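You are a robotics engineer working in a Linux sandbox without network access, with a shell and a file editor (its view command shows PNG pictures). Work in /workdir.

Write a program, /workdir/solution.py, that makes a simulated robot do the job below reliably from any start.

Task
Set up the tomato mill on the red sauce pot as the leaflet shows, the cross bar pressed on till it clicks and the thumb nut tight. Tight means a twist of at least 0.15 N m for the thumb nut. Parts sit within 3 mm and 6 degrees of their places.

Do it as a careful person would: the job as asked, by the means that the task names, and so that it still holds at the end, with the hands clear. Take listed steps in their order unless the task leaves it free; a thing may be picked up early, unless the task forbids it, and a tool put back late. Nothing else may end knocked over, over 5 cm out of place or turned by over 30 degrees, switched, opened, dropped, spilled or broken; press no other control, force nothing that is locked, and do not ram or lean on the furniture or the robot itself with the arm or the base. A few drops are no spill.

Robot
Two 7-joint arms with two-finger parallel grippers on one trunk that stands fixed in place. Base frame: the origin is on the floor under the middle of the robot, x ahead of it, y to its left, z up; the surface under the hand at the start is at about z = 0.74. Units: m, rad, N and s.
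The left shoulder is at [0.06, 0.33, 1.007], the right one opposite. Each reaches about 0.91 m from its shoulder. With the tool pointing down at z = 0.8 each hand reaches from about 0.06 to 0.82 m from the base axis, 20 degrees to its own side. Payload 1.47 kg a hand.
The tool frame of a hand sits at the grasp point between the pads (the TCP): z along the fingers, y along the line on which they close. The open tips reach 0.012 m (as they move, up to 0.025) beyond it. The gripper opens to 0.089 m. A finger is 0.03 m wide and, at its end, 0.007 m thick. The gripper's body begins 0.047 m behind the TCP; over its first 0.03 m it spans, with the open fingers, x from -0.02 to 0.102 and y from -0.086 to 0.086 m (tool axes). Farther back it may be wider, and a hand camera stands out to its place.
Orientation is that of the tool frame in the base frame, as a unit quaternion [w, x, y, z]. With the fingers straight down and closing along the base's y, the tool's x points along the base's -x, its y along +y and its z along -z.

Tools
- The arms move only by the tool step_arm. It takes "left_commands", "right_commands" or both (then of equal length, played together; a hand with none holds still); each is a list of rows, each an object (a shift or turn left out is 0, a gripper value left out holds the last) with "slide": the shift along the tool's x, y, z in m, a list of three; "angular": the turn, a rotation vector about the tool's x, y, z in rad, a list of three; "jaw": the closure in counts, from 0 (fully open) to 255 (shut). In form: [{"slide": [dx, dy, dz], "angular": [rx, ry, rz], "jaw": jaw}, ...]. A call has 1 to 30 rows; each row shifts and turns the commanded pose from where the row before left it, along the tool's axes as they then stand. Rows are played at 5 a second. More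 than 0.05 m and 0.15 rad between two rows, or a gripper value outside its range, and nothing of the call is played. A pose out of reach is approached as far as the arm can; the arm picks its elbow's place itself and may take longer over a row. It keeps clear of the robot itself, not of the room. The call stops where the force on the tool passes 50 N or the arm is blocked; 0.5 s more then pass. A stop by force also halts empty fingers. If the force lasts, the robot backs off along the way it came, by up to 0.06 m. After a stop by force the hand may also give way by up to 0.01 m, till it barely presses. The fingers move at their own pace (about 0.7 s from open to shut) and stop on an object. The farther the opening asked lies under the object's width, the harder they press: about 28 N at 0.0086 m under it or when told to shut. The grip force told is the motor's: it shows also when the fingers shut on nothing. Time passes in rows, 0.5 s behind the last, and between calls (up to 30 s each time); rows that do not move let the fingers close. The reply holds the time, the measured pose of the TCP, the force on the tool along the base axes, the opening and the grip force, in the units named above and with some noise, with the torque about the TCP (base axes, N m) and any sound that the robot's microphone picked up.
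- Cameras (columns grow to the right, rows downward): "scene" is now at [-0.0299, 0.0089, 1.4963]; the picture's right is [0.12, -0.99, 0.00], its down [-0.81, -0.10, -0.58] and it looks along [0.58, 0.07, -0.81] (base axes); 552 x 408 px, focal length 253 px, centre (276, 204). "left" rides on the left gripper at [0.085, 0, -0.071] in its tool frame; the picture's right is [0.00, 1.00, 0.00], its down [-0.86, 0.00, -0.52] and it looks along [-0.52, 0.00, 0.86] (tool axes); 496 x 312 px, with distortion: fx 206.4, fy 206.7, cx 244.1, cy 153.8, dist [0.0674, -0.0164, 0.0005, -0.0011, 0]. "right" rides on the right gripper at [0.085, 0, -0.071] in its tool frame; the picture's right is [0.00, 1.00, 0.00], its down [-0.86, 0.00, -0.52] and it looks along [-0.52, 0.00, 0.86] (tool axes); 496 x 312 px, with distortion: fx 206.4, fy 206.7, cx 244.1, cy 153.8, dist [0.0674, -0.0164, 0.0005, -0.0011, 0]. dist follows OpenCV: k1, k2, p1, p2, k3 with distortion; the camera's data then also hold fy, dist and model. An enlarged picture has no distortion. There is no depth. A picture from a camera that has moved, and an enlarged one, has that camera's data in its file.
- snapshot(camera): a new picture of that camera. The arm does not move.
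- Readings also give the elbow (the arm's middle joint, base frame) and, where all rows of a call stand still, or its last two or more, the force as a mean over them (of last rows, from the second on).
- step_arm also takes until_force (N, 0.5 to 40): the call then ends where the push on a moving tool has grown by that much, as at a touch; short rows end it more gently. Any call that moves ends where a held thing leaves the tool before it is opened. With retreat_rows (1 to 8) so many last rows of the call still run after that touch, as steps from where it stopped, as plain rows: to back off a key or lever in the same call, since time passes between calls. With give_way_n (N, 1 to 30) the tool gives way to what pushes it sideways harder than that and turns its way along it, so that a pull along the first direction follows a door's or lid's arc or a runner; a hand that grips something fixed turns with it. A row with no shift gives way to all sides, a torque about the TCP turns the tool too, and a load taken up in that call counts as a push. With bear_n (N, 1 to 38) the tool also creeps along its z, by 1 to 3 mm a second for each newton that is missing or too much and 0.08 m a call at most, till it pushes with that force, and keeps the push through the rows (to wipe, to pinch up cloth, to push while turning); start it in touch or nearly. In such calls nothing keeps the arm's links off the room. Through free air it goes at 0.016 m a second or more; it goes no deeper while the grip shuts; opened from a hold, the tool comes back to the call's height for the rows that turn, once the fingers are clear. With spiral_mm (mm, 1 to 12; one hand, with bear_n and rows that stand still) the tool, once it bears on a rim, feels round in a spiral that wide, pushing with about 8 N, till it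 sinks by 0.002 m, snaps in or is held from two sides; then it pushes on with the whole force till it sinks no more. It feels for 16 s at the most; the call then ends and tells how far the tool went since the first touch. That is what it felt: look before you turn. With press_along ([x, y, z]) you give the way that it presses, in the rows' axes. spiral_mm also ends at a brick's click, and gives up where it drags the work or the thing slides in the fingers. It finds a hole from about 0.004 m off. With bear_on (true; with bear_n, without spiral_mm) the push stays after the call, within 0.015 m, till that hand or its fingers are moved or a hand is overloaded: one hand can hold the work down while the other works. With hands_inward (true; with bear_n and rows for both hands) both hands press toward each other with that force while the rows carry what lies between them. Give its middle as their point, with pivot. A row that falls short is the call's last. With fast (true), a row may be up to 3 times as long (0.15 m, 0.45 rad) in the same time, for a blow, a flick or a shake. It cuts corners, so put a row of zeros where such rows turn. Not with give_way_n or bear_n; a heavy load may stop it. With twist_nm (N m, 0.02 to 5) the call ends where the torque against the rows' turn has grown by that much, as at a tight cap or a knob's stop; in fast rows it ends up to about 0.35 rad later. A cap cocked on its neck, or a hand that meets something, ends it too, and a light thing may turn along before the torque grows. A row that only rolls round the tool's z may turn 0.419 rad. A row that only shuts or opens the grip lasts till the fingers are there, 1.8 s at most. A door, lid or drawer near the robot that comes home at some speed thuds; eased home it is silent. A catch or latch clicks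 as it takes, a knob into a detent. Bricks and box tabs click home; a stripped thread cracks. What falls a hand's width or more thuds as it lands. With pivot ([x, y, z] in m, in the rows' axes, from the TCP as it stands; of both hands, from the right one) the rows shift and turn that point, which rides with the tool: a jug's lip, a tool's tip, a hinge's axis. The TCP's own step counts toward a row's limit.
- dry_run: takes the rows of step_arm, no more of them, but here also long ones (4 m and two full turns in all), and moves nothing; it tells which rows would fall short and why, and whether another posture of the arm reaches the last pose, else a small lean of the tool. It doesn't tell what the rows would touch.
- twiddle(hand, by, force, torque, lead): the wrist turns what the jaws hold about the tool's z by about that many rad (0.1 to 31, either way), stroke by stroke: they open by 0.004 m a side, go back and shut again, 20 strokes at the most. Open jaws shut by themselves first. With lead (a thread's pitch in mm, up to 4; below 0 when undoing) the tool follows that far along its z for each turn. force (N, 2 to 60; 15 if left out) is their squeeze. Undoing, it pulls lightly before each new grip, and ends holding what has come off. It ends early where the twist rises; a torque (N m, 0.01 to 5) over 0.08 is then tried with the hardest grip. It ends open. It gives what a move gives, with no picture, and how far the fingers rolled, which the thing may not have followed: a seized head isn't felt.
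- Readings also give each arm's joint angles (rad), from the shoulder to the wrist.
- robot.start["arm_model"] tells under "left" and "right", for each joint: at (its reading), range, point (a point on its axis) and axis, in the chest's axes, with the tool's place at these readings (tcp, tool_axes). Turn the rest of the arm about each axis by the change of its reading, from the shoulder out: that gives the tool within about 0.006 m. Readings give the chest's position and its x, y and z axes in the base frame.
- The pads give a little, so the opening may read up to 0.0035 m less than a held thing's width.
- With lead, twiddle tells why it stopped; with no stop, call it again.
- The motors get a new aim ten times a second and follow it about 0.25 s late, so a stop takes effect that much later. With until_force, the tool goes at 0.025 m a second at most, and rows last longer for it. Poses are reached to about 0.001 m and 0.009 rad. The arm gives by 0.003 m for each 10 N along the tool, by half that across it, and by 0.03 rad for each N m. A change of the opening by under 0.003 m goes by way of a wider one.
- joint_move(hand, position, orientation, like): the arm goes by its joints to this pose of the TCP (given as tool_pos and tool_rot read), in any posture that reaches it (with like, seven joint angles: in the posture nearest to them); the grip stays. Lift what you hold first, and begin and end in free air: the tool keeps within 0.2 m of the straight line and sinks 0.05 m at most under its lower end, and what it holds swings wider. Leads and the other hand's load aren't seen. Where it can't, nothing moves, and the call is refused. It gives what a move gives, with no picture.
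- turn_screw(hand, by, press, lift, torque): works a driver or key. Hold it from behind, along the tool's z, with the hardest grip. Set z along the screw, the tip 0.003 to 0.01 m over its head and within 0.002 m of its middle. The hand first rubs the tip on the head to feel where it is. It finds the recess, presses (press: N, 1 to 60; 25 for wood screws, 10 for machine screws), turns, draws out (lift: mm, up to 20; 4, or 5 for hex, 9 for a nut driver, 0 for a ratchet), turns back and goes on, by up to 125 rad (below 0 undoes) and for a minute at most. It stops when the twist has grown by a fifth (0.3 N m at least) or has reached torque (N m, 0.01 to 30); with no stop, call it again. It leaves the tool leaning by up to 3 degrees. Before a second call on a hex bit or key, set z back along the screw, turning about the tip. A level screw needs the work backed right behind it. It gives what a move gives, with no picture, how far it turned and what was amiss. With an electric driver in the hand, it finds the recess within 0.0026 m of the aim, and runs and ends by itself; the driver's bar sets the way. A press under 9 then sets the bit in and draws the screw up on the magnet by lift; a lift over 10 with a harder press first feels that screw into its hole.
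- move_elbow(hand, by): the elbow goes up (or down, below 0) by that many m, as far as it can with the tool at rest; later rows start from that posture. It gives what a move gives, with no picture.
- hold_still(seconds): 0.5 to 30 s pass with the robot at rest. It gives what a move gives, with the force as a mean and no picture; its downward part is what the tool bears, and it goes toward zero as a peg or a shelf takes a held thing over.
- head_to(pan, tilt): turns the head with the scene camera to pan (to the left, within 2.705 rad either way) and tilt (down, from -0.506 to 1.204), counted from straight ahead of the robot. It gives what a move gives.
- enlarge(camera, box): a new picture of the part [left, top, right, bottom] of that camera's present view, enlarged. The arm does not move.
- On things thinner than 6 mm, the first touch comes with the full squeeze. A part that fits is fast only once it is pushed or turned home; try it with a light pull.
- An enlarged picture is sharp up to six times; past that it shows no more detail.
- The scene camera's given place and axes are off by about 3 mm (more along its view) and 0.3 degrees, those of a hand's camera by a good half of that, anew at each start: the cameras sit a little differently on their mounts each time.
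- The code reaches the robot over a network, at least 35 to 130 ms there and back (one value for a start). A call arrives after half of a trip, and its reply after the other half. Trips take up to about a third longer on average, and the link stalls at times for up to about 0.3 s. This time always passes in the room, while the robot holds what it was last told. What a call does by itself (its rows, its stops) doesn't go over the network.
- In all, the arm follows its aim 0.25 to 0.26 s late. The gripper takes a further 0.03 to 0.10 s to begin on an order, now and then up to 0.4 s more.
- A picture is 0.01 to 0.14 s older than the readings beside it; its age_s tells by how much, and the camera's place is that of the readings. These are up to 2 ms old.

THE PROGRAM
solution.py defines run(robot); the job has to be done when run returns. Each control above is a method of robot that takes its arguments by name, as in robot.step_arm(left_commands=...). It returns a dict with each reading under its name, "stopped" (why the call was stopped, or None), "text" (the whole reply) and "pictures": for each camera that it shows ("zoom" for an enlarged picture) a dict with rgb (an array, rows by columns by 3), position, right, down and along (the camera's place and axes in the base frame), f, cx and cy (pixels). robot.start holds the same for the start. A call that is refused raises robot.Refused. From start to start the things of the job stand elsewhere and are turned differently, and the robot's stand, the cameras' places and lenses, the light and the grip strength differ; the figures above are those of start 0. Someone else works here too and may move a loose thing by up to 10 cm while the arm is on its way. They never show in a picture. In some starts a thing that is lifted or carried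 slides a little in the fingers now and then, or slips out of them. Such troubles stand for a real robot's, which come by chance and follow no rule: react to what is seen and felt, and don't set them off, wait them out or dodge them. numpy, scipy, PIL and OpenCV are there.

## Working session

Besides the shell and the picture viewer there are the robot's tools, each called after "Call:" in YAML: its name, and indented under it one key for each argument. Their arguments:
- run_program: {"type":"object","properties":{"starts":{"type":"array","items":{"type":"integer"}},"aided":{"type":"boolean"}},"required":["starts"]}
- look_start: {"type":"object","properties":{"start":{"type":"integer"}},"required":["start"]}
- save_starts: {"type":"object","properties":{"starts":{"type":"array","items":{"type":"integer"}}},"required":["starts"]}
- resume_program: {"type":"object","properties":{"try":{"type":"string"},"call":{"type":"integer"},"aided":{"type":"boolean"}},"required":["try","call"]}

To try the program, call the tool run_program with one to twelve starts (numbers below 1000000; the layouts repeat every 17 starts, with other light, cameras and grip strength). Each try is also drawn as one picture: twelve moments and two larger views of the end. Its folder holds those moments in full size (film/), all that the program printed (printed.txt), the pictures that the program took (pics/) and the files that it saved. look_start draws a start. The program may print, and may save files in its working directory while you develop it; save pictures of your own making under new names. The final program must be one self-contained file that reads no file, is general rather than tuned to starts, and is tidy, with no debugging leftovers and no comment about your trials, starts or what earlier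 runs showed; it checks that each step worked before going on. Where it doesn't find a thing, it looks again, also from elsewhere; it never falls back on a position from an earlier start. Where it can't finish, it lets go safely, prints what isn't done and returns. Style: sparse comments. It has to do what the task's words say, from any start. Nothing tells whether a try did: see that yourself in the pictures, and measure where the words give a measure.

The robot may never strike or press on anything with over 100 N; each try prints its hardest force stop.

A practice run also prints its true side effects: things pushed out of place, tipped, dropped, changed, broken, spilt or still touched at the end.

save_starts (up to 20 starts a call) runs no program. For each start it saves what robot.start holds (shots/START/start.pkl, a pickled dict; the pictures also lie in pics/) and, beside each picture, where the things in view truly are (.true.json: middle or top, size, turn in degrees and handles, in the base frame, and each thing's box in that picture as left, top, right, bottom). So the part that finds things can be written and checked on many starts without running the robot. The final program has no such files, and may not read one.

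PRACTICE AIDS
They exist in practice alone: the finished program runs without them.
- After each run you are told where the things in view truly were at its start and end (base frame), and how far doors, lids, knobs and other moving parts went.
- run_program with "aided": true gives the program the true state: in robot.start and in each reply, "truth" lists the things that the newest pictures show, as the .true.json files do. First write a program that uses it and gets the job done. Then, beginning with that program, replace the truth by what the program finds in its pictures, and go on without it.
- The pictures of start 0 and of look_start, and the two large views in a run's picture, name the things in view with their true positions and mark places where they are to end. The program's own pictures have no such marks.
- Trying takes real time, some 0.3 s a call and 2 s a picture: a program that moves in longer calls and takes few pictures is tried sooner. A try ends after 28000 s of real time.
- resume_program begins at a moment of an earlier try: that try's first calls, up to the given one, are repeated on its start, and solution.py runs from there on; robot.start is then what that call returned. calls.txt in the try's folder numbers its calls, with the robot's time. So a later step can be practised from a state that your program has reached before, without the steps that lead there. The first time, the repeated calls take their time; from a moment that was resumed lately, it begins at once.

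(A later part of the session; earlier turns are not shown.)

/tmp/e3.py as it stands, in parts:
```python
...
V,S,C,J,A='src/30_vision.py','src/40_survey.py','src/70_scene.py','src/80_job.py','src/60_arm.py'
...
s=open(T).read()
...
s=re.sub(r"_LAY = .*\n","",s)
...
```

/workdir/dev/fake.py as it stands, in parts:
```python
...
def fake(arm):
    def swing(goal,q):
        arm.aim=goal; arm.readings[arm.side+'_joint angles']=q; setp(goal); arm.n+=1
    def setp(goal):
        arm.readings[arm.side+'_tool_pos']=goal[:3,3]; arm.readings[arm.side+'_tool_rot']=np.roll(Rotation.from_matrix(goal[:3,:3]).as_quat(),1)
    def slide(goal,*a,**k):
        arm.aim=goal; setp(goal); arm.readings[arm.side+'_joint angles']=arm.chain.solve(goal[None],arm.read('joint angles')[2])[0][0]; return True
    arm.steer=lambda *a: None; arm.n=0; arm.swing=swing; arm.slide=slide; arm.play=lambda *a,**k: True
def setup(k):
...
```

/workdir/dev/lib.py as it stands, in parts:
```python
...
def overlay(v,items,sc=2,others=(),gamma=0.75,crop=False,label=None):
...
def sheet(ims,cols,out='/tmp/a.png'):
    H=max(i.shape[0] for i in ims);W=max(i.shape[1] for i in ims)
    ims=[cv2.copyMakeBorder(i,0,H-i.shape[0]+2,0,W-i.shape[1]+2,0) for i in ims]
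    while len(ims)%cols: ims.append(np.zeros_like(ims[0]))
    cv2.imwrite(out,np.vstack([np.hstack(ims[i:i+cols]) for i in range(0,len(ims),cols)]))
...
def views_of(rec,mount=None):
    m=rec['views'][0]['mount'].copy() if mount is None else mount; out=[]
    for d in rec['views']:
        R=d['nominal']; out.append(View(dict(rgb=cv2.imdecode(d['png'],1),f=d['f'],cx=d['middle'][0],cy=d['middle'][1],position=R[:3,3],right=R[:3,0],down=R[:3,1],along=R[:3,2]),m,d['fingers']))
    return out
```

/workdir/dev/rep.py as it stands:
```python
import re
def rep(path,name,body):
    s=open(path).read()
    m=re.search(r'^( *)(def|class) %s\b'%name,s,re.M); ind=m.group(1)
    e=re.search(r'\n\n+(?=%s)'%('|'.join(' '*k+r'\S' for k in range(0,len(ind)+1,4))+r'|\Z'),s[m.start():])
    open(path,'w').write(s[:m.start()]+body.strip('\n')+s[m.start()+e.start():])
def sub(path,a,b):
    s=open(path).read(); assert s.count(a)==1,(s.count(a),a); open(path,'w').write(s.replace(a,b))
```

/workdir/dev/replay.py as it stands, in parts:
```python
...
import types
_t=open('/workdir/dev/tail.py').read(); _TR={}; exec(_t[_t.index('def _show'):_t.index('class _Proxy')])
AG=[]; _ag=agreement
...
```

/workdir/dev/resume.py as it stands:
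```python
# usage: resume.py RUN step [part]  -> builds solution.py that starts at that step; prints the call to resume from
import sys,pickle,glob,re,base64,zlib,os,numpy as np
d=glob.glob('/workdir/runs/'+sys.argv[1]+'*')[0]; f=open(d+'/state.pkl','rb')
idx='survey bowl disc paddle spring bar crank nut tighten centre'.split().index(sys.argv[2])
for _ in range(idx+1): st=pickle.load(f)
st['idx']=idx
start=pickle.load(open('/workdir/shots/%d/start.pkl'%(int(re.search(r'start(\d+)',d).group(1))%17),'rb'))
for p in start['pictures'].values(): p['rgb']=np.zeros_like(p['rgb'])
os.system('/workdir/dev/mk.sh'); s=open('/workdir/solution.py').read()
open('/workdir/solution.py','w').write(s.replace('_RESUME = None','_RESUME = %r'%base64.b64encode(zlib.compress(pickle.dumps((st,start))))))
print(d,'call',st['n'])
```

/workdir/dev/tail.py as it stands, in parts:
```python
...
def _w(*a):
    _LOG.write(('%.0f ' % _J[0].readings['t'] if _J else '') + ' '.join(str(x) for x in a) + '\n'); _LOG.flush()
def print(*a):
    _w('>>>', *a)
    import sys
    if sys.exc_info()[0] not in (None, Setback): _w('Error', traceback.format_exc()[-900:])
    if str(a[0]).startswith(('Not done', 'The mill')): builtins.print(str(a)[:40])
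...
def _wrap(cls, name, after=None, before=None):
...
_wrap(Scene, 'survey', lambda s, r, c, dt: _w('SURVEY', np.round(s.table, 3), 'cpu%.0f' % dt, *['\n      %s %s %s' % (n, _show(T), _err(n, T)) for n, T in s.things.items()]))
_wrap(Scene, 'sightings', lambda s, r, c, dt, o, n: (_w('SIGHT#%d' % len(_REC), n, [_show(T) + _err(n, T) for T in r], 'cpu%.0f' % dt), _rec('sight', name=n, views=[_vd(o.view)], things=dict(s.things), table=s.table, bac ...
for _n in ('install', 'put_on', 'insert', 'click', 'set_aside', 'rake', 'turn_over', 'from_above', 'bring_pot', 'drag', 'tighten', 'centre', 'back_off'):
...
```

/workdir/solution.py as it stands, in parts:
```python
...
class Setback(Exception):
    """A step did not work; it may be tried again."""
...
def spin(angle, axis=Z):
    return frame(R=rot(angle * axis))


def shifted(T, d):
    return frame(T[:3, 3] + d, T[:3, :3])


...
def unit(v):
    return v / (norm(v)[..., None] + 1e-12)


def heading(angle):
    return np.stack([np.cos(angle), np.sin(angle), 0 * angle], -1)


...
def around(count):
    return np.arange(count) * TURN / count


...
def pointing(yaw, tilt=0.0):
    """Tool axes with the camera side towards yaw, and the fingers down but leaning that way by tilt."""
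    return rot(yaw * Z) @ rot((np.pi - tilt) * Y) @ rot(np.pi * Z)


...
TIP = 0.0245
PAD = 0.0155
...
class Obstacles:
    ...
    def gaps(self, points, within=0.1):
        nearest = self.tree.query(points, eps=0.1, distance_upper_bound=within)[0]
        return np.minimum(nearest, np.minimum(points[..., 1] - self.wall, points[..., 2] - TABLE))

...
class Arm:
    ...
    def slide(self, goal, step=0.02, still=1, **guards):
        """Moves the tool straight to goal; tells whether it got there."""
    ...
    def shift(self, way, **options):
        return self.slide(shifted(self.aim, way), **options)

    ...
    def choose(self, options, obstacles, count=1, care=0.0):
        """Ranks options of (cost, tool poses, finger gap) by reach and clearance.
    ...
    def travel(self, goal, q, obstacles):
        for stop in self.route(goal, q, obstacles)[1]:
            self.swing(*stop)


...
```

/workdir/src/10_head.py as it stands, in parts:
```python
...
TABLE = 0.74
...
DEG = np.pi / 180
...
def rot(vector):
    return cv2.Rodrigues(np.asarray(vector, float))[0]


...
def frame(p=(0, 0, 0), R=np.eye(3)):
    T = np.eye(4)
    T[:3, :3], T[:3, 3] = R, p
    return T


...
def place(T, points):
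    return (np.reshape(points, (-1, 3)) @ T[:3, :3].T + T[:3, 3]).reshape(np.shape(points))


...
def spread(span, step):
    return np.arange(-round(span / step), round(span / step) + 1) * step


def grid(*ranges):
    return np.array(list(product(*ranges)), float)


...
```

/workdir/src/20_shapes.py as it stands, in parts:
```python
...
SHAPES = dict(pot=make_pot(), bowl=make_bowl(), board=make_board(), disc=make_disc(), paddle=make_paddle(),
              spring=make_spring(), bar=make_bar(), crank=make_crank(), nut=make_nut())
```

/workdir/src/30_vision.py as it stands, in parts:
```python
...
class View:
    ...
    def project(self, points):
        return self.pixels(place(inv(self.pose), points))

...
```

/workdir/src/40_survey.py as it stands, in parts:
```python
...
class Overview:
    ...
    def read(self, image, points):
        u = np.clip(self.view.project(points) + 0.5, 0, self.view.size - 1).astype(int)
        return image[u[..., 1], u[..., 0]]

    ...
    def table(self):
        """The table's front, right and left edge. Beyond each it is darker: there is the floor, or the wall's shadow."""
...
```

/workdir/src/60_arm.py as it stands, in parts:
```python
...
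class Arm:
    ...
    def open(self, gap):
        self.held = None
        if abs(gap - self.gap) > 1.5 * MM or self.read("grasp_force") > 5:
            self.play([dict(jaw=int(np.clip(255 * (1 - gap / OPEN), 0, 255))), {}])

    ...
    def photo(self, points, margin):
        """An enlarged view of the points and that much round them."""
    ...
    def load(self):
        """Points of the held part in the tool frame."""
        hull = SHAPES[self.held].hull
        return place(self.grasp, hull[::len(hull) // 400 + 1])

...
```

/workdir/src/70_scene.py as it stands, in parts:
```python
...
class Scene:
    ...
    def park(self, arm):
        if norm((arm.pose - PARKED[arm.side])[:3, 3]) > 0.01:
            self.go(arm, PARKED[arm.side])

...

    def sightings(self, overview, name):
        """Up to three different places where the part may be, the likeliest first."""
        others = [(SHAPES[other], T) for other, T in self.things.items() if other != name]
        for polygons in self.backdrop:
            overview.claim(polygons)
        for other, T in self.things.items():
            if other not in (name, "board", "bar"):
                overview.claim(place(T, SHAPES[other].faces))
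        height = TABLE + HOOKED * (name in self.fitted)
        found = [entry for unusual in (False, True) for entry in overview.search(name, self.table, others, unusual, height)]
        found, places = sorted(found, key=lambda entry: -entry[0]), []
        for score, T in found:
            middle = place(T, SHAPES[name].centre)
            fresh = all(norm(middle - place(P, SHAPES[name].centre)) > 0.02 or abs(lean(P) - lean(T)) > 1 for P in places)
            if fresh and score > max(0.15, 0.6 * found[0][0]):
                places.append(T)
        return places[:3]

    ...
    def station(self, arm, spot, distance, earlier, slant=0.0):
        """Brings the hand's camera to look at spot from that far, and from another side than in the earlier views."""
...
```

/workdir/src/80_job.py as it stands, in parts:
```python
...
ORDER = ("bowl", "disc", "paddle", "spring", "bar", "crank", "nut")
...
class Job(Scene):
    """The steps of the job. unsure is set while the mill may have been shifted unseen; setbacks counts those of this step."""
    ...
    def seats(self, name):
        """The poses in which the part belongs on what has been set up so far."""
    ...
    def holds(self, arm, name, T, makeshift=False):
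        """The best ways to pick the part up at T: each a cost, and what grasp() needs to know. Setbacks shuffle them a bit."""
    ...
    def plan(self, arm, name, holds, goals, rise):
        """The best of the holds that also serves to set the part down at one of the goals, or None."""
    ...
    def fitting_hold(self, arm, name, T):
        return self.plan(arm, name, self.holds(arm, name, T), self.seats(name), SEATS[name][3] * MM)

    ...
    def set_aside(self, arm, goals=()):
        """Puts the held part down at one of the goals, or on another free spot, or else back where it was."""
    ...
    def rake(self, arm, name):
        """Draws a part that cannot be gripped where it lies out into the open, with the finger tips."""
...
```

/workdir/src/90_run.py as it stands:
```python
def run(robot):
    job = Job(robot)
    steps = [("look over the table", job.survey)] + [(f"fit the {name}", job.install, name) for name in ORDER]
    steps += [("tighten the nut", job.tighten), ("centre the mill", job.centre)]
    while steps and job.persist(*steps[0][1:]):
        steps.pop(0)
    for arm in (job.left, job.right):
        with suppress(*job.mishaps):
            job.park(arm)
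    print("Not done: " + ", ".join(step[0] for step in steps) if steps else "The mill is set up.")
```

Call:
run_program:
  starts: [261,244,246,247,240,241]
  aided: true

```text
start 261: the program ran to its end; ended at 49 s after 23 calls; force stops 0; side effects: none; picture: runs/042_start261/film.png
truly, at the start (base frame, m): sauce pot middle [0.554, -0.029, 0.79], turned -1.0 degrees; mill bowl middle [0.503, 0.296, 0.788], turned -123.0 degrees; sieve disc middle [0.489, -0.217, 0.751], turned -33.0 degrees; mill paddle middle [0.625, -0.427, 0.8], turned -166.0 degrees; coil spring middle [0.676, -0.145, 0.757], turned 6.0 degrees; mill crank middle [0.476, -0.414, 0.765], turned -113.0 degrees; cross bar middle [0.537, -0.542, 0.744], turned 179.0 degrees; thumb nut middle [0.286, -0.394, 0.75], turned 163.0 degrees; drying board middle [0.649, -0.289, 0.754], turned -96.0 degrees
truly, at the end (base frame, m): sauce pot middle [0.554, -0.029, 0.79], turned -1.0 degrees; mill bowl middle [0.503, 0.296, 0.788], turned -123.0 degrees; sieve disc middle [0.489, -0.217, 0.751], turned -33.0 degrees; mill paddle middle [0.625, -0.427, 0.8], turned -166.0 degrees; coil spring middle [0.676, -0.145, 0.757], turned 6.0 degrees; mill crank middle [0.476, -0.414, 0.765], turned -113.0 degrees; cross bar middle [0.537, -0.542, 0.744], turned 179.0 degrees; thumb nut middle [0.286, -0.394, 0.75], turned 163.0 degrees; drying board middle [0.649, -0.289, 0.754], turned -96.0 degrees
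edge -0.573 [(-0.6009, -0.1), (-0.6009, 1.0)]

start 244: the program ran to its end; ended at 46 s after 23 calls; force stops 0; side effects: none; picture: runs/042_start244/film.png
truly, at the start (base frame, m): sauce pot middle [0.554, -0.029, 0.79], turned -1.0 degrees; mill bowl middle [0.503, 0.296, 0.788], turned -123.0 degrees; sieve disc middle [0.489, -0.217, 0.751], turned -33.0 degrees; mill paddle middle [0.625, -0.427, 0.8], turned -166.0 degrees; coil spring middle [0.676, -0.145, 0.757], turned 6.0 degrees; mill crank middle [0.476, -0.414, 0.765], turned -113.0 degrees; cross bar middle [0.537, -0.542, 0.744], turned 179.0 degrees; thumb nut middle [0.286, -0.394, 0.75], turned 163.0 degrees; drying board middle [0.649, -0.289, 0.754], turned -96.0 degrees; tomato mill leaflet middle [0.839, 0.022, 0.873], turned -93.0 degrees
truly, at the end (base frame, m): sauce pot middle [0.554, -0.029, 0.79], turned -1.0 degrees; mill bowl middle [0.503, 0.296, 0.788], turned -123.0 degrees; sieve disc middle [0.489, -0.217, 0.751], turned -33.0 degrees; mill paddle middle [0.625, -0.427, 0.8], turned -166.0 degrees; coil spring middle [0.676, -0.145, 0.757], turned 6.0 degrees; mill crank middle [0.476, -0.414, 0.765], turned -113.0 degrees; cross bar middle [0.537, -0.542, 0.744], turned 179.0 degrees; thumb nut middle [0.286, -0.394, 0.75], turned 163.0 degrees; drying board middle [0.649, -0.289, 0.754], turned -96.0 degrees
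edge -0.594 [(-0.6007, 0.6), (-0.6008, 0.1)]

start 246: the program ran to its end; ended at 52 s after 23 calls; force stops 0; side effects: none; picture: runs/042_start246/film.png
truly, at the start (base frame, m): sauce pot middle [0.56, 0.08, 0.79], turned 0.0 degrees; mill bowl middle [0.568, 0.362, 0.788], turned 107.0 degrees; sieve disc middle [0.321, -0.035, 0.751], turned 87.0 degrees; mill paddle middle [0.714, -0.102, 0.8], turned -87.0 degrees; coil spring middle [0.585, -0.319, 0.748], turned 6.0 degrees; mill crank middle [0.376, -0.43, 0.765], turned 156.0 degrees; cross bar middle [0.527, -0.352, 0.744], turned 1.0 degrees; thumb nut middle [0.331, -0.206, 0.75], turned -146.0 degrees; drying board middle [0.619, -0.193, 0.754], turned -95.0 degrees
truly, at the end (base frame, m): sauce pot middle [0.56, 0.08, 0.79], turned 0.0 degrees; mill bowl middle [0.568, 0.362, 0.788], turned 107.0 degrees; sieve disc middle [0.321, -0.035, 0.751], turned 87.0 degrees; mill paddle middle [0.714, -0.102, 0.8], turned -87.0 degrees; coil spring middle [0.585, -0.319, 0.748], turned 6.0 degrees; mill crank middle [0.376, -0.43, 0.765], turned 156.0 degrees; cross bar middle [0.527, -0.352, 0.744], turned 1.0 degrees; thumb nut middle [0.331, -0.206, 0.75], turned -146.0 degrees; drying board middle [0.619, -0.193, 0.754], turned -95.0 degrees
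edge -0.467 [(-0.501, 0.0), (-0.5006, 0.7)]

start 247: the program ran to its end; ended at 50 s after 23 calls; force stops 0; side effects: none; picture: runs/042_start247/film.png
truly, at the start (base frame, m): sauce pot middle [0.686, -0.107, 0.79], turned -5.0 degrees; mill bowl middle [0.691, 0.161, 0.788], turned -84.0 degrees; sieve disc middle [0.564, -0.305, 0.751], turned -16.0 degrees; mill paddle middle [0.724, -0.577, 0.8], turned 94.0 degrees; coil spring middle [0.546, -0.56, 0.757], turned -168.0 degrees; mill crank middle [0.61, -0.458, 0.765], turned -108.0 degrees; cross bar middle [0.579, -0.619, 0.744], turned -9.0 degrees; thumb nut middle [0.724, -0.241, 0.75], turned -67.0 degrees
truly, at the end (base frame, m): sauce pot middle [0.686, -0.107, 0.79], turned -5.0 degrees; mill bowl middle [0.691, 0.161, 0.788], turned -84.0 degrees; sieve disc middle [0.564, -0.305, 0.751], turned -16.0 degrees; mill paddle middle [0.724, -0.577, 0.8], turned 94.0 degrees; coil spring middle [0.546, -0.56, 0.757], turned -168.0 degrees; mill crank middle [0.61, -0.458, 0.765], turned -108.0 degrees; cross bar middle [0.579, -0.619, 0.744], turned -9.0 degrees; thumb nut middle [0.724, -0.241, 0.75], turned -67.0 degrees; drying board middle [0.735, -0.385, 0.754], turned -90.0 degrees
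edge -0.678 [(-0.7007, 1.2), (-0.7009, 0.4)]

start 240: the program ran to its end; ended at 47 s after 22 calls; force stops 0; side effects: none; picture: runs/042_start240/film.png
truly, at the start (base frame, m): sauce pot middle [0.61, 0.08, 0.79], turned 0.0 degrees; mill bowl middle [0.629, 0.387, 0.788], turned -48.0 degrees; sieve disc middle [0.551, -0.104, 0.751], turned 21.0 degrees; mill paddle middle [0.654, -0.38, 0.8], turned -128.0 degrees; coil spring middle [0.781, -0.213, 0.757], turned -88.0 degrees; mill crank middle [0.5, -0.256, 0.765], turned 111.0 degrees; cross bar middle [0.49, -0.361, 0.744], turned 0.0 degrees; thumb nut middle [0.585, -0.258, 0.75], turned 55.0 degrees
truly, at the end (base frame, m): sauce pot middle [0.61, 0.08, 0.79], turned 0.0 degrees; mill bowl middle [0.629, 0.387, 0.788], turned -48.0 degrees; sieve disc middle [0.551, -0.104, 0.751], turned 21.0 degrees; mill paddle middle [0.654, -0.38, 0.8], turned -128.0 degrees; coil spring middle [0.781, -0.213, 0.757], turned -88.0 degrees; mill crank middle [0.5, -0.256, 0.765], turned 111.0 degrees; cross bar middle [0.49, -0.361, 0.744], turned 0.0 degrees; thumb nut middle [0.585, -0.258, 0.75], turned 55.0 degrees; drying board middle [0.685, -0.185, 0.754], turned -90.0 degrees
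edge -0.482 [(-0.5008, -0.3), (-0.5007, 1.2)]

start 241: the program ran to its end; ended at 50 s after 22 calls; force stops 0; side effects: none; picture: runs/042_start241/film.png
truly, at the start (base frame, m): sauce pot middle [0.616, 0.065, 0.79], turned -3.0 degrees; mill bowl middle [0.673, 0.363, 0.788], turned -55.0 degrees; sieve disc middle [0.528, -0.174, 0.751], turned 13.0 degrees; mill paddle middle [0.648, -0.401, 0.8], turned -93.0 degrees; coil spring middle [0.73, -0.092, 0.757], turned 43.0 degrees; mill crank middle [0.424, -0.035, 0.765], turned 85.0 degrees; cross bar middle [0.632, -0.466, 0.744], turned -16.0 degrees; thumb nut middle [0.782, -0.338, 0.75], turned -44.0 degrees; drying board middle [0.678, -0.233, 0.754], turned -88.0 degrees
truly, at the end (base frame, m): sauce pot middle [0.616, 0.065, 0.79], turned -3.0 degrees; mill bowl middle [0.673, 0.363, 0.788], turned -55.0 degrees; sieve disc middle [0.528, -0.174, 0.751], turned 13.0 degrees; mill paddle middle [0.648, -0.401, 0.8], turned -93.0 degrees; coil spring middle [0.73, -0.092, 0.757], turned 43.0 degrees; mill crank middle [0.424, -0.035, 0.765], turned 85.0 degrees; cross bar middle [0.632, -0.466, 0.744], turned -16.0 degrees; thumb nut middle [0.782, -0.338, 0.75], turned -44.0 degrees; drying board middle [0.678, -0.233, 0.754], turned -88.0 degrees
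edge -0.524 [(-0.5509, 0.3), (-0.551, 0.6)]
```

```bash
cd /workdir; export OMP_NUM_THREADS=1; rm -f /tmp/a.png; cat > /tmp/v.py <<'E'
exec(open('/workdir/dev/lib.py').read())
ims=[]
for k,true in ((261,-.58),(244,-.58),(246,-.48),(247,-.68),(240,-.48),(241,-.53)):
    r=pickle.load(open('runs/042_start%d/rec.pkl'%k,'rb')); V=views_of(r); e=r['table'][1]; out=[]
    for v,xs in zip(V,((0.28,0.45),(0.3,0.7))):
        ys=e+spread(0.03,0.0005)
        u=v.project(grid(np.linspace(*xs,60),ys,[TABLE])).reshape(60,-1,2).astype(np.float32)
        prof=np.median(np.log(cv2.remap(v.rgb.astype(np.float32).mean(2),u,None,cv2.INTER_LINEAR)+4),axis=0)
        rise=prof[8:]-prof[:-8]; y=ys[rise.argmax()+4]; out.append('%.1f (%.2f, next %.2f)'%((y-true)*1000,rise.max(),rise[abs(ys[4:-4]-y)>0.006].max()))
        ims.append(overlay(v,[],0.6))
    print(k,'head %.1f'%((e-true)*1000),out)
sheet(ims,4)
E
python3 /tmp/v.py
```

```text
261 head 7.0 ['-2.5 (0.50, next 0.03)', '25.5 (0.42, next 0.36)']
244 head -14.0 ['-2.0 (0.50, next 0.02)', '0.0 (0.48, next 0.09)']
246 head 13.0 ['4.5 (0.61, next 0.06)', '2.0 (0.50, next 0.04)']
247 head 2.0 ['-4.5 (0.50, next 0.04)', '-2.5 (0.33, next 0.06)']
240 head -2.0 ['0.5 (0.49, next 0.07)', '-1.0 (0.51, next 0.05)']
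241 head 6.0 ['-1.5 (0.48, next 0.03)', '-1.0 (0.44, next 0.07)']
```

View /tmp/a.png

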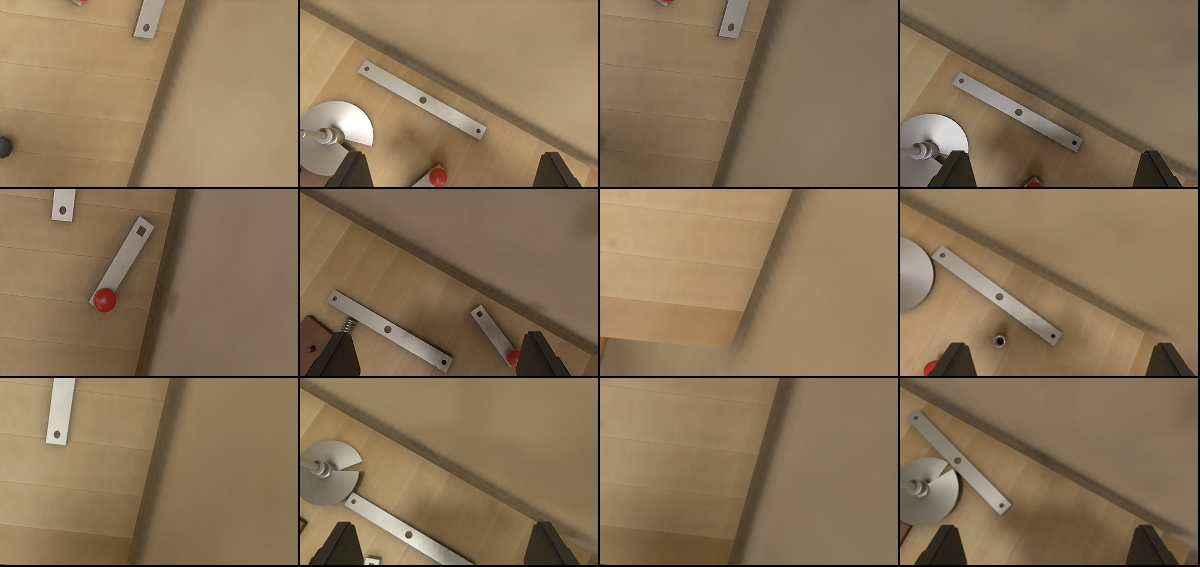

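```bash
cd /workdir; export OMP_NUM_THREADS=1 OPENBLAS_NUM_THREADS=1; python3 - <<'E'
exec(open('dev/rep.py').read())
p='src/70_scene.py'
sub(p,'''    def sightings(self, overview, name):''','''    def measure_wall(self):
        """Takes a closer look at the table's right edge; the wall stands a finger's width beyond it."""
        spots = grid(np.linspace(0.3, 0.74, 60), self.table[1] + spread(0.03, 0.0005), [TABLE]).reshape(60, -1, 3)
        self.station(self.right, spots.mean((0, 1)), 0.36, [])
        view = self.right.photo(spots.reshape(-1, 3), 0.01)
        light = np.log(cv2.remap(np.float32(view.rgb).mean(2), np.float32(view.project(spots)), None, cv2.INTER_LINEAR) + 4)
        rise = np.percentile(light[:, 8:] - light[:, :-8], 30, axis=0)
        if rise.max() > 0.12:
            self.wall = spots[0, rise.argmax() + 4, 1] - 0.0185

    def sightings(self, overview, name):''')
p='src/90_run.py'
sub(p,'''    steps = [("look over the table", job.survey)] + [(f"fit the {name}", job.install, name) for name in ORDER]
''','''    steps = [("look over the table", job.survey), ("measure the wall", job.measure_wall)]
    steps += [(f"fit the {name}", job.install, name) for name in ORDER]
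''')
sub('dev/resume.py',"'survey bowl","'survey wall bowl")
sub('dev/tail.py',"_wrap(Scene, 'sightings',","_wrap(Scene, 'measure_wall', lambda s, r, c, dt: _w('WALL %.4f' % s.wall))\n_wrap(Scene, 'sightings',")
E
cat > /tmp/v.py <<'E'
exec(open('/workdir/dev/fake.py').read())
for k,true in ((261,-.58),(244,-.58),(246,-.48),(247,-.68),(240,-.48),(241,-.53)):
    r=pickle.load(open('runs/042_start%d/rec.pkl'%k,'rb')); V=views_of(r); j=setup(k%17); j.table=r['table']; j.right.photo=lambda *a: V[1]; j.measure_wall(); print(k,'%.1f'%((j.wall-true+0.02)*1000))
j=setup(6); j.wall=-0.5985; j.fitted=['bowl','disc','paddle','spring']
for n in ('disc','paddle','spring','crank','board'): j.things.pop(n)
for d in (0.02,0.035,0.045,0.055,0.07,0.085):
  row=[]
  for yaw in (0,10,25,50,90):
    y=-0.6+d+0.11*np.sin(yaw*DEG); j.things['bar']=frame([0.54,y,TABLE],rot(yaw*DEG*Z)); j.right.held=None; j.park(j.right)
    if j.fitting_hold(j.right,'bar',j.things['bar']): row.append('fit')
    elif j.holds(j.right,'bar',j.things['bar'],True): row.append('make')
    else:
        try: j.rake(j.right,'bar'); row.append('rake')
        except Setback: row.append('----')
  print(d,row)
E
python3 /tmp/v.py
```

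```text
261 2.0
244 2.0
246 3.5
247 -1.0
240 1.0
241 0.5Traceback (most recent call last):
  File "/tmp/v.py", line 10, in <module>
    if j.fitting_hold(j.right,'bar',j.things['bar']): row.append('fit')
       ~~~~~~~~~~~~~~^^^^^^^^^^^^^^^^^^^^^^^^^^^^^^^
  File "/workdir/src/80_job.py", line 108, in fitting_hold
    return self.plan(arm, name, self.holds(arm, name, T), self.seats(name), SEATS[name][3] * MM)
                                                          ~~~~~~~~~~^^^^^^
  File "/workdir/src/80_job.py", line 27, in seats
    p[:2] = place(self.things["paddle"], 0.11 * Z)[:2]
                  ~~~~~~~~~~~^^^^^^^^^^
KeyError: 'paddle'
```

```bash
cd /workdir; export OMP_NUM_THREADS=1 OPENBLAS_NUM_THREADS=1; cat > /tmp/w.py <<'E'
exec(open('/workdir/dev/fake.py').read())
def mill(j,upto):
    j.fitted=[]
    for n in ORDER[:upto]:
        j.things[n]=j.seats(n)[0]; j.fitted.append(n)
def status(j,name,T):
    j.things[name]=T; j.right.held=None; j.park(j.right)
    if j.fitting_hold(j.right,name,T): return 'fit '
    if j.holds(j.right,name,T,True): return 'make'
    try: j.rake(j.right,name); return 'rake'
    except Setback: return '----'
if __name__=='__main__':
  j=setup(6); j.wall=-0.5985; mill(j,4)
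  for n in ('crank','board','nut'): j.things.pop(n)
  for name,half in (('bar',0.11),('crank',0.0),('nut',0),('disc',0),('spring',0),('paddle',0)):
    print(name)
    for d in (0.006,0.02,0.032,0.045,0.06,0.075):
      row=[]
      for yaw in (0,10,25,50,90) if name=='bar' else (0,45,90,180,-45,-90) if name=='crank' else (0,):
        T=frame([0.54,0,TABLE],rot(yaw*DEG*Z)); T[1,3]=-0.6+d-place(T,SHAPES[name].hull)[:,1].min()
        keep=j.things.get(name); row.append(status(j,name,T)); j.things.pop(name,None)
        if name in j.fitted: j.things[name]=keep
      print(' ',d,*row)
E
python3 /tmp/w.py
```

```text
bar
  0.006 ---- ---- make make fit 
  0.02 ---- rake make fit  fit 
  0.032 ---- rake make fit  fit 
  0.045 rake rake make fit  fit 
  0.06 make make fit  fit  fit 
  0.075 make make fit  fit  fit 
crank
  0.006 make make make make make fit 
  0.02 make make make make make fit 
  0.032 make make make make fit  fit 
  0.045 make make make make fit  fit 
  0.06 make make fit  make fit  fit 
  0.075 fit  fit  fit  fit  fit  fit 
nut
  0.006 make
  0.02 fit 
  0.032 fit 
  0.045 fit 
  0.06 fit 
  0.075 fit 
disc
  0.006 make
  0.02 make
  0.032 make
  0.045 make
  0.06 make
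  0.075 make
spring
  0.006 ----
  0.02 fit 
  0.032 fit 
  0.045 fit 
  0.06 fit 
  0.075 fit 
paddle
  0.006 fit 
  0.02 fit 
  0.032 fit 
  0.045 fit 
  0.06 fit 
  0.075 fit 
```

```bash
cd /workdir; export OMP_NUM_THREADS=1 OPENBLAS_NUM_THREADS=1; python3 - <<'E'
exec(open('dev/rep.py').read())
p='src/80_job.py'
rep(p,'rake','''
    def strokes(self, arm, name, gap):
        """Ways to draw a part along with the finger tips: (cost, tool pose, move, how far to press down).

        The tips go behind it; on the bar they can also press from above.
        """
        T, obstacles, rests = self.things[name], self.obstacles(name), self.rests(arm, name)
        hull, middle = place(T, SHAPES[name].hull), place(T, SHAPES[name].centre) * [1, 1, 0]
        level = hull[:, 2].min() + 0.0025
        for length, angle in product((0.035, 0.06), around(24)):
            way = heading(angle)
            if way @ (rests[0][:3, 3] - T[:3, 3]) < 0 or obstacles.gaps(hull[::10] + length * way + 0.005 * Z).min() < 0.004:
                continue
            met = hull[abs((hull - middle) @ np.cross(Z, way)) < gap / 2 + 0.01]
            for tilt, flip in product(np.array([20, 30, 45]) * DEG, around(2)):
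                tips = frame(R=pointing(angle + np.pi, tilt)) @ frame([PAD, 0, -TIP]) @ spin(flip)
                behind = ((met - middle) @ way - (met[:, 2] - level).clip(0) * np.tan(tilt)).min() - 0.0025
                yield tilt + 10 * length, shifted(tips, middle + behind * way + level * Z), length * way, 0
                if name == "bar" and abs(way @ T[:3, 0]) < 0.2:
                    yield 9 + tilt, shifted(tips, middle + (hull[:, 2].max() + 0.002) * Z), length * way, 0.005

    def rake(self, arm, name):
        """Draws a part that cannot be gripped where it lies out into the open."""
        T, gap, rests = self.things[name], min(0.3 * SHAPES[name].radius, 0.03), self.rests(arm, name)
        strokes = list(self.strokes(arm, name, gap))
        options = [(cost, [shifted(P, 0.06 * Z), P, shifted(P, move)], gap) for cost, P, move, _ in strokes]
        for _, i, q in arm.choose(options, self.obstacles(name), 10):
            _, P, move, press = strokes[i]
            if self.plan(arm, name, self.holds(arm, name, shifted(T, move), True), rests, 0.06):
                arm.open(gap)
                arm.travel(shifted(P, 0.06 * Z), q, self.obstacles())
                if not arm.slide(P, step=0.005, until_force=4):
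                    raise Setback(f"the fingers did not get at the {name}")
                arm.shift(-press * Z, step=0.001)
                arm.shift(move + 0.003 * unit(move), step=0.004, until_force=20 if press else 12)
                self.things[name] = shifted(T, move)
                arm.shift(0.05 * Z)
                return
        del self.things[name]
        raise Setback(f"the {name} lies where the hand cannot get at it")
''')
E
sed -i "s/for name,half in (('bar',0.11),.*/for name,half in (('bar',0.11),):/" /tmp/w.py; python3 /tmp/w.py
sed -i "s/^for _ in range(idx+1): st=pickle.load(f)/for _ in range(idx+1-(int(sys.argv[1][:3])<42)): st=pickle.load(f)/" dev/resume.py
python3 dev/resume.py 041_start261 bar; cat >> solution.py <<'E'
_r2 = Job.strokes
Job.strokes = lambda s, *a: (x for x in _r2(s, *a) if x[3])
_p3 = Job.put_on
def _stop(s, *a): raise KeyboardInterrupt
_run3 = run
Job.put_on = lambda s, arm, name: (_w('DONE'), s.set_aside(arm), _TODO.append('stop-bar'))
Job.verify = lambda *a: None
E
```

```text
bar
  0.006 ---- rake make make fit 
  0.02 rake rake make fit  fit 
  0.032 rake rake make fit  fit 
  0.045 rake rake make fit  fit 
  0.06 make make fit  fit  fit 
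  0.075 make make fit  fit  fit 
2125 solution.py
/workdir/runs/041_start261 call 237
```

Call:
resume_program:
  try: "041_start261"
  call: 237
  aided: true

```text
start 261: the program ran to its end; ended at 453 s after 45 calls; force stops 0; side effects: none; picture: runs/043_start261/film.png
truly, at the start (base frame, m): sauce pot middle [0.554, -0.029, 0.79], turned -1.0 degrees; mill bowl middle [0.503, 0.296, 0.788], turned -123.0 degrees; sieve disc middle [0.489, -0.217, 0.751], turned -33.0 degrees; mill paddle middle [0.625, -0.427, 0.8], turned -166.0 degrees; coil spring middle [0.676, -0.145, 0.757], turned 6.0 degrees; mill crank middle [0.476, -0.414, 0.765], turned -113.0 degrees; cross bar middle [0.537, -0.542, 0.744], turned 179.0 degrees; thumb nut middle [0.286, -0.394, 0.75], turned 163.0 degrees; drying board middle [0.649, -0.289, 0.754], turned -96.0 degrees
truly, at the end (base frame, m): sauce pot middle [0.554, -0.029, 0.79], turned -1.0 degrees; mill bowl middle [0.5, -0.028, 0.852], turned 90.0 degrees; sieve disc middle [0.553, -0.028, 0.819], turned 3.0 degrees; mill paddle middle [0.552, -0.028, 0.871], turned -117.0 degrees; coil spring middle [0.552, -0.028, 0.871], turned 76.0 degrees; mill crank middle [0.476, -0.414, 0.765], turned -113.0 degrees; cross bar middle [0.471, -0.295, 0.744], turned -135.0 degrees; thumb nut middle [0.286, -0.394, 0.75], turned 163.0 degrees
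('Not done: fit the crank, fit the nut,
```

```bash
cd /workdir; grep -v NONE runs/043_start261/log.txt | cut -c1-150 | head -40
```

```text
LAYOUT 261 [] /workdir/runs/043_start261 1 1
357 -- install bar call 237
    #238 joint_move r t360.4 p[502.7, -469.0, 874.9] F[0.1, -0.2, 0.0] M[0.02, 0.02, 0.0] gap 28.8 q3 -0.38 
357 POSTURE [-0.15 -0.01  0.    2.47 -1.21  0.6   1.91] [0.239, -0.016, -0.384, 2.473, -1.218, 0.607, 1.913]
    #240 joint_move r t363.6 p[514.8, -441.5, 858.8] F[-0.2, 0.3, 0.4] M[-0.03, 0.04, -0.03] gap 28.8 q3 -0.03 
364 MATCH#0 bar ok [0.88 0.88] (537.3,-542.2,739.9) y-0.9 l0.0 ERR(0.3,-0.2,-0.1) dy0.1 tilt0 cpu1 
364 HOLDS bar False 0 cpu0
364 HOLDS bar True 0 cpu1
364 HOLDS bar True 0 cpu1
364 -- rake bar call 241
364 PLAN bar makeshift tilt 30 pitch 30 yaw 179 gap 38 q [-0.31  0.1   0.    2.49  1.25  0.15  1.64] cpu0
    #242 joint_move r t371.9 p[537.2, -543.5, 838.5] F[-0.5, -0.7, -0.2] M[0.01, -0.02, -0.01] gap 28.8 q3 -0.02 
    #243 step_arm r t375.1 p[537.3, -543.3, 778.8] F[0.8, -0.9, 0.3] M[-0.01, -0.01, 0.01] gap 28.8 q3 -0.06 
    #244 step_arm r t377.1 p[537.4, -543.2, 777.0] F[-2.9, 0.8, 6.0] M[0.01, 0.08, 0.0] gap 29.1 q3 -0.06 
    #245 step_arm r t379.9 p[538.4, -505.4, 777.0] F[-0.6, 0.1, 4.5] M[0.0, 0.07, 0.01] gap 29.1 q3 -0.03 
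    #246 step_arm r t381.3 p[537.7, -503.8, 824.2] F[-0.1, 0.7, 0.4] M[0.0, 0.02, -0.02] gap 28.8 q3 -0.00 
    #247 joint_move r t384.4 p[531.1, -472.6, 893.7] F[0.3, -0.4, 0.1] M[0.0, 0.0, -0.01] gap 28.8 q3 -0.11 
    #249 joint_move r t386.6 p[500.0, -420.7, 900.0] F[-0.2, -0.2, -0.7] M[0.02, -0.02, 0.03] gap 28.8 q3 -0.06 
    #250 joint_move r t390.4 p[491.2, -474.5, 886.4] F[-0.3, 0.0, 0.1] M[0.0, 0.04, 0.0] gap 28.8 q3 -0.04 
390 MATCH#1 bar ok [0.96 0.91] (537.4,-505.2,740.0) y-0.3 l0.0 ERR(-0.6,-0.2,-0.0) dy-0.3 tilt0 cpu2 
390 HOLDS bar False 0 cpu0
390 PLAN bar makeshift tilt 15 pitch 15 yaw 180 gap 38 q [-0.38  0.14  0.    2.37  0.24  0.4   2.55] cpu0
    #252 step_arm r t396.8 p[491.2, -473.5, 887.3] F[-0.7, -0.1, 1.0] M[0.02, 0.04, 0.03] gap 38.1 q3 -0.04 
    #253 joint_move r t399.1 p[550.3, -450.1, 850.0] F[0.0, -0.6, -1.4] M[0.0, -0.02, 0.01] gap 38.1 q3 -0.02 
    #254 joint_move r t400.1 p[518.0, -505.1, 837.0] F[-0.7, -0.6, 0.3] M[0.0, -0.01, 0.01] gap 38.1 q3 -0.04 
    #256 step_arm r t401.1 p[518.1, -505.2, 837.1] F[-0.4, 0.2, 0.0] M[-0.01, 0.02, 0.03] gap 38.1 q3 -0.05 
    #257 step_arm r t404.7 p[536.5, -505.1, 768.9] F[0.1, -0.2, -0.6] M[0.0, -0.02, -0.01] gap 38.1 q3 0.00 
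    #258 step_arm r t405.9 p[536.1, -505.0, 768.9] F[-0.9, 0.3, 0.4] M[-0.01, -0.16, -0.02] gap 24.1 q3 0.00 
406 GRASP#2 bar ok [0.95 0.91 0.9 ] (537.3,-505.1,739.9) y-0.3 l0.0 ERR(-0.7,-0.1,-0.1) dy-0.3 tilt0 gap 24.1
    #259 step_arm r t407.9 p[535.4, -505.5, 799.6] F[0.0, 0.5, -0.3] M[-0.02, 0.01, 0.02] gap 24.1 q3 -0.04 
408 -- set_aside call 259
    #260 joint_move r t410.8 p[529.8, -300.1, 1010.2] F[-0.2, -0.3, -0.5] M[0.05, -0.02, -0.02] gap 24.1 q3 0.02 
    #261 joint_move r t412.2 p[469.4, -296.8, 828.7] F[0.4, 1.4, -1.6] M[-0.04, 0.03, -0.01] gap 24.1 q3 0.04 
    #262 step_arm r t415.0 p[468.7, -297.1, 784.2] F[0.6, -0.6, -1.2] M[-0.01, 0.05, -0.02] gap 24.1 q3 0.07 
    #263 step_arm r t418.1 p[469.0, -296.8, 768.7] F[0.3, -0.9, -1.0] M[0.01, -0.02, 0.01] gap 24.1 q3 0.09 ["stopped in row 13 (right hand): the forc
    #264 step_arm r t419.3 p[469.0, -296.8, 768.6] F[0.1, 0.6, -0.4] M[0.03, 0.0, 0.05] gap 37.1 q3 0.09 
    #265 step_arm r t421.3 p[468.4, -297.4, 839.9] F[-0.2, 0.0, -0.7] M[-0.01, 0.02, -0.03] gap 37.1 q3 0.03 
    #266 joint_move r t423.6 p[446.9, -276.9, 894.3] F[0.2, 0.1, -0.8] M[-0.01, 0.01, 0.02] gap 37.1 q3 0.00 
    #268 joint_move r t426.9 p[415.9, -286.8, 887.0] F[0.8, -0.3, 0.1] M[0.02, 0.0, -0.03] gap 37.1 q3 0.00 
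427 MATCH#3 bar ok [0.85 0.68] (470.4,-295.2,739.9) y45.0 l0.0 ERR(-0.6,-0.2,-0.1) dy-0.0 tilt0 cpu2 
```

```bash
cd /workdir; grep -v -E '^    #|NONE' runs/041_start262/log.txt | sed -n '/install bar/,/install nut/p' | cut -c1-170; grep -A16 -E "^[0-9]+ -- insert call 3[0-9][0-9]" runs/041_start262/log.txt | tail -17 | cut -c1-110
```

```text
344 -- install bar call 241
353 MATCH#38 bar ok [0.95 0.85] (486.6,-386.0,739.9) y9.6 l0.0 ERR(-0.4,0.0,-0.1) dy-0.4 tilt0 cpu2 
353 PLAN bar  tilt 0 pitch 0 yaw 10 gap 38 q [-0.13  0.08  0.    2.37 -0.    0.7  -0.3 ] cpu0
365 GRASP#39 bar ok [0.94 0.84 0.9 ] (486.6,-385.9,740.0) y9.6 l0.0 ERR(-0.4,0.1,-0.0) dy-0.4 tilt0 gap 24.0
366 HAND#40 bar ok [0.82, 0.82, 0.82, 0.82] d [-0.1  0.1  0.7] [-0.  -0.3  0. ] (487.0,-385.8,770.0) y9.6 l0.3 ERR(0.0,0.2,-0.6) dy-0.4 tilt0 cpu0
366 -- put_on bar call 253
371 BASE#41 bowl ok [0.82] (570.2,39.1,803.7) y176.1 l0.5 ERR(-0.5,-0.1,-0.4) dy0.1 tilt0 gap 24.0
371 HAND#42 bar ok [0.78, 0.78, 0.78, 0.78] d [ 0.3 -0.7  0.8] [ 0.1 -0.  -0.2] (570.5,39.7,955.6) y86.0 l0.2 ERR(-0.5,-0.3,-0.7) dy-0.0 tilt0 cpu0
374 HAND#43 bar ok [0.8, 0.81, 0.8, 0.8] d [-0.3  0.4 -0.2] [-0.1  0.   0.3] (571.1,39.8,936.0) y85.9 l0.1 ERR(0.1,-0.2,-1.1) dy-0.1 tilt0 cpu0
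376 -- insert call 261
393 -- click call 284
402 MATCH#44 bar ok [0.75 0.55] (571.4,38.9,887.7) y85.9 l0.3 ERR(0.4,-0.1,-0.7) dy-0.1 tilt0 cpu1 
402 MATCH#45 paddle ok [0.67 0.56] (570.3,39.6,810.7) y-28.4 l0.2 ERR(-0.5,-0.3,-0.4) dy9.6 tilt0 cpu1 
402 -- install crank call 292
411 MATCH#46 crank ok [0.61 0.62] (727.0,-463.4,740.0) y138.3 l0.0 ERR(-0.5,-0.0,-0.0) dy0.3 tilt0 cpu1 
411 HOLDS crank False 0 cpu0
411 PLAN crank makeshift tilt 15 pitch 15 yaw -90 gap 40 q [-0.01  0.57  0.    1.57 -0.31  1.03  1.72] cpu0
422 GRASP#47 crank ok [0.63 0.6  0.44] (727.0,-463.5,740.0) y138.4 l0.0 ERR(-0.5,-0.1,-0.0) dy0.4 tilt0 gap 25.4
424 -- set_aside call 303
441 MATCH#48 crank ok [0.61 0.75] (578.4,-365.1,740.0) y134.4 l0.0 ERR(-0.6,-0.1,-0.0) dy-0.6 tilt0 cpu0 
441 PLAN crank  tilt 0 pitch 0 yaw 134 gap 36 q [-0.06  0.31  0.    2.04  0.    0.79 -2.4 ] cpu0
452 GRASP#49 crank ok [0.6  0.75 0.63] (578.4,-365.1,740.0) y134.4 l0.0 ERR(-0.6,-0.1,-0.0) dy-0.6 tilt0 gap 22.2
454 HAND#50 crank ok [0.66, 0.67, 0.68, 0.66] d [ 0.4 -0.  -0. ] [-0.1  0.  -0. ] (578.5,-366.1,769.2) y134.4 l0.2 ERR(-0.0,0.4,0.0) dy0.4 tilt0 cpu0
454 -- put_on crank call 320
458 BASE#51 bowl MOVED [0.73] (569.0,39.9,803.8) y176.4 l0.5 ERR(-1.6,0.8,-0.4) dy0.4 tilt0 gap 22.2
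458 HAND#52 crank ok [0.48, 0.5, 0.47, 0.48] d [ 0.1 -0.4  1.5] [-0.  -3.4 -0.4] (571.0,39.9,954.6) y152.0 l3.5 ERR(-0.3,-0.3,-7.0) dy-0.0 tilt0 cpu1
461 HAND#53 crank ok [0.57, 0.56, 0.41, 0.34] d [-0.   0.4  0.2] [-0.   0.1  0.4] (567.6,41.1,935.4) y151.7 l0.4 ERR(-1.6,0.3,-0.7) dy-0.3 tilt3 cpu0
463 -- insert call 328
514 BASE#54 bowl ok [0.74] (570.5,38.9,804.2) y176.3 l0.4 ERR(-0.1,-0.3,0.1) dy0.3 tilt0 gap 22.2
514 HAND#55 crank ok [0.64, 0.63, 0.63, 0.64] d [-0.2  0.  -0.1] [-0.   0.9 -0.1] (571.5,39.3,955.9) y152.2 l1.0 ERR(-0.5,0.4,-1.3) dy0.2 tilt3 cpu0
517 HAND#56 crank ok [0.46, 0.36, 0.53, 0.63] d [ 0.1 -0.   0.3] [ 0.   0.2 -0.1] (568.2,41.0,934.7) y151.8 l0.3 ERR(-0.9,0.2,-1.3) dy-0.2 tilt2 cpu0
519 -- insert call 397
630 >>> setback: the crank does not go into its place
630 -- back_off call 538
631 -- set_aside call 539
645 -- back_off call 545
645 -- install crank call 545
650 MATCH#57 bowl ok [0.65 0.58] (570.1,39.3,803.7) y176.0 l0.3 ERR(0.2,-0.3,-0.3) dy0.0 tilt0 cpu3 
658 MATCH#58 bar ok [0.62 0.58] (570.3,39.2,889.4) y85.8 l2.4 ERR(-0.9,0.2,0.6) dy-0.2 tilt0 cpu1 
658 MATCH#59 paddle ok [0.57 0.69] (571.0,39.8,813.0) y-39.4 l0.3 ERR(-0.3,-0.3,2.0) dy-1.4 tilt0 cpu1 
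658 POSTURE [ 0.18  0.04  0.    2.33  0.48  0.57 -1.25] [0.333, 0.044, -0.157, 2.337, 0.49, 0.569, -1.258]
662 POSTURE [0.15 0.06 0.   2.33 0.49 0.57 0.29] [0.346, 0.058, -0.197, 2.325, 0.499, 0.581, 0.278]
666 MATCH#60 crank ok [0.49 0.71] (580.1,-216.1,739.9) y134.4 l0.0 ERR(-0.9,-1.1,-0.1) dy-0.6 tilt0 cpu0 
666 PLAN crank  tilt 0 pitch 0 yaw 134 gap 36 q [ 0.23  0.36  0.    1.98  0.    0.81 -2.12] cpu0
678 GRASP#61 crank ok [0.5  0.7  0.58] (580.1,-215.9,739.9) y134.5 l0.0 ERR(-0.9,-0.9,-0.1) dy-0.5 tilt0 gap 22.0
680 HAND#62 crank ok [0.71, 0.71, 0.66, 0.71] d [ 0.5 -0.2 -0.2] [-0.   0.2 -0.1] (579.4,-215.4,770.0) y134.6 l0.1 ERR(-0.6,0.6,-0.0) dy-0.4 tilt0 cpu0
680 -- put_on crank call 568
684 BASE#63 bowl ok [0.79] (569.2,40.6,803.9) y176.3 l0.3 ERR(-0.7,1.0,-0.2) dy0.3 tilt0 gap 22.0
684 HAND#64 crank ok [0.49, 0.57, 0.54, 0.54] d [ 0.  -0.1  1.2] [-0.  -3.  -0.1] (571.3,39.0,956.1) y140.7 l3.0 ERR(-0.4,-0.6,-6.7) dy-0.3 tilt0 cpu1
688 HAND#65 crank ok [0.67, 0.55, 0.63, 0.62] d [ 0.1 -0.   0.3] [0.  0.  0.1] (569.9,40.1,937.8) y140.6 l0.2 ERR(-0.9,1.0,-0.3) dy-0.4 tilt3 cpu0
690 -- insert call 576
711 MATCH#66 crank ok [0.48 0.7 ] (570.0,39.5,905.6) y141.6 l6.3 ERR(0.2,-0.7,-0.4) dy-0.4 tilt7 cpu1 
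711 MATCH#67 paddle ok [0.7 0.6] (570.6,39.2,811.1) y-38.4 l0.7 ERR(0.0,-0.3,0.9) dy-0.4 tilt1 cpu2 
711 -- install nut call 600
519 -- insert call 397
    #398 step_arm r t519.8 p[560.4, 44.7, 962.1] F[0.5, -0.7, 0.0] M[-0.02, -0.04, 0.02] gap 22.2 q3 0.01 
    #399 step_arm r t520.5 p[562.1, 44.7, 959.4] F[0.3, -0.6, -1.9] M[-0.04, -0.02, 0.01] gap 22.2 q3 0.01 
    #400 step_arm r t521.3 p[562.3, 45.0, 958.9] F[-0.4, -0.1, 1.3] M[-0.05, -0.04, -0.04] gap 22.2 q3 0.01 
    #401 step_arm r t522.0 p[562.4, 45.1, 958.8] F[-1.8, -0.3, 5.9] M[-0.09, -0.13, -0.03] gap 22.2 q3 0.01 
    #402 step_arm r t522.8 p[561.2, 44.2, 962.4] F[0.2, 0.3, -0.7] M[0.0, -0.04, 0.01] gap 22.2 q3 0.01 
    #403 step_arm r t523.6 p[561.1, 43.5, 961.2] F[0.5, 0.4, -0.9] M[0.01, -0.04, 0.01] gap 22.2 q3 0.01 
    #404 step_arm r t524.4 p[561.3, 44.7, 960.2] F[-0.1, 0.1, -0.7] M[-0.07, -0.05, -0.04] gap 22.2 q3 0.01 
    #405 step_arm r t525.1 p[561.3, 44.3, 958.9] F[0.1, 0.7, -0.3] M[0.01, -0.06, -0.01] gap 22.2 q3 0.01 
    #406 step_arm r t525.9 p[561.6, 44.5, 958.9] F[-0.2, -1.1, 3.4] M[-0.04, -0.03, 0.01] gap 22.2 q3 0.01 
    #407 step_arm r t526.7 p[561.8, 44.4, 962.6] F[-0.3, -0.4, -0.7] M[-0.02, -0.06, -0.03] gap 22.2 q3 0.01 
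    #408 step_arm r t527.4 p[561.5, 45.8, 961.1] F[-0.3, -0.1, -0.4] M[0.01, -0.04, 0.0] gap 22.2 q3 0.01 
    #409 step_arm r t528.2 p[561.8, 45.7, 960.0] F[-0.4, -0.2, -0.6] M[-0.03, -0.05, -0.02] gap 22.2 q3 0.01 
    #410 step_arm r t529.0 p[561.8, 44.6, 958.9] F[0.1, 0.3, 0.2] M[0.0, -0.01, -0.01] gap 22.2 q3 0.01 
    #411 step_arm r t529.7 p[561.5, 45.0, 958.9] F[0.3, -1.6, 3.4] M[-0.08, -0.07, -0.03] gap 22.2 q3 0.01 
    #412 step_arm r t530.5 p[560.9, 44.8, 962.4] F[0.5, -0.4, -1.0] M[-0.02, -0.05, -0.01] gap 22.2 q3 0.01 
    #413 step_arm r t531.3 p[559.8, 46.2, 961.3] F[-0.7, -0.7, -1.0] M[0.0, -0.04, 0.01] gap 22.2 q3 0.01 
```

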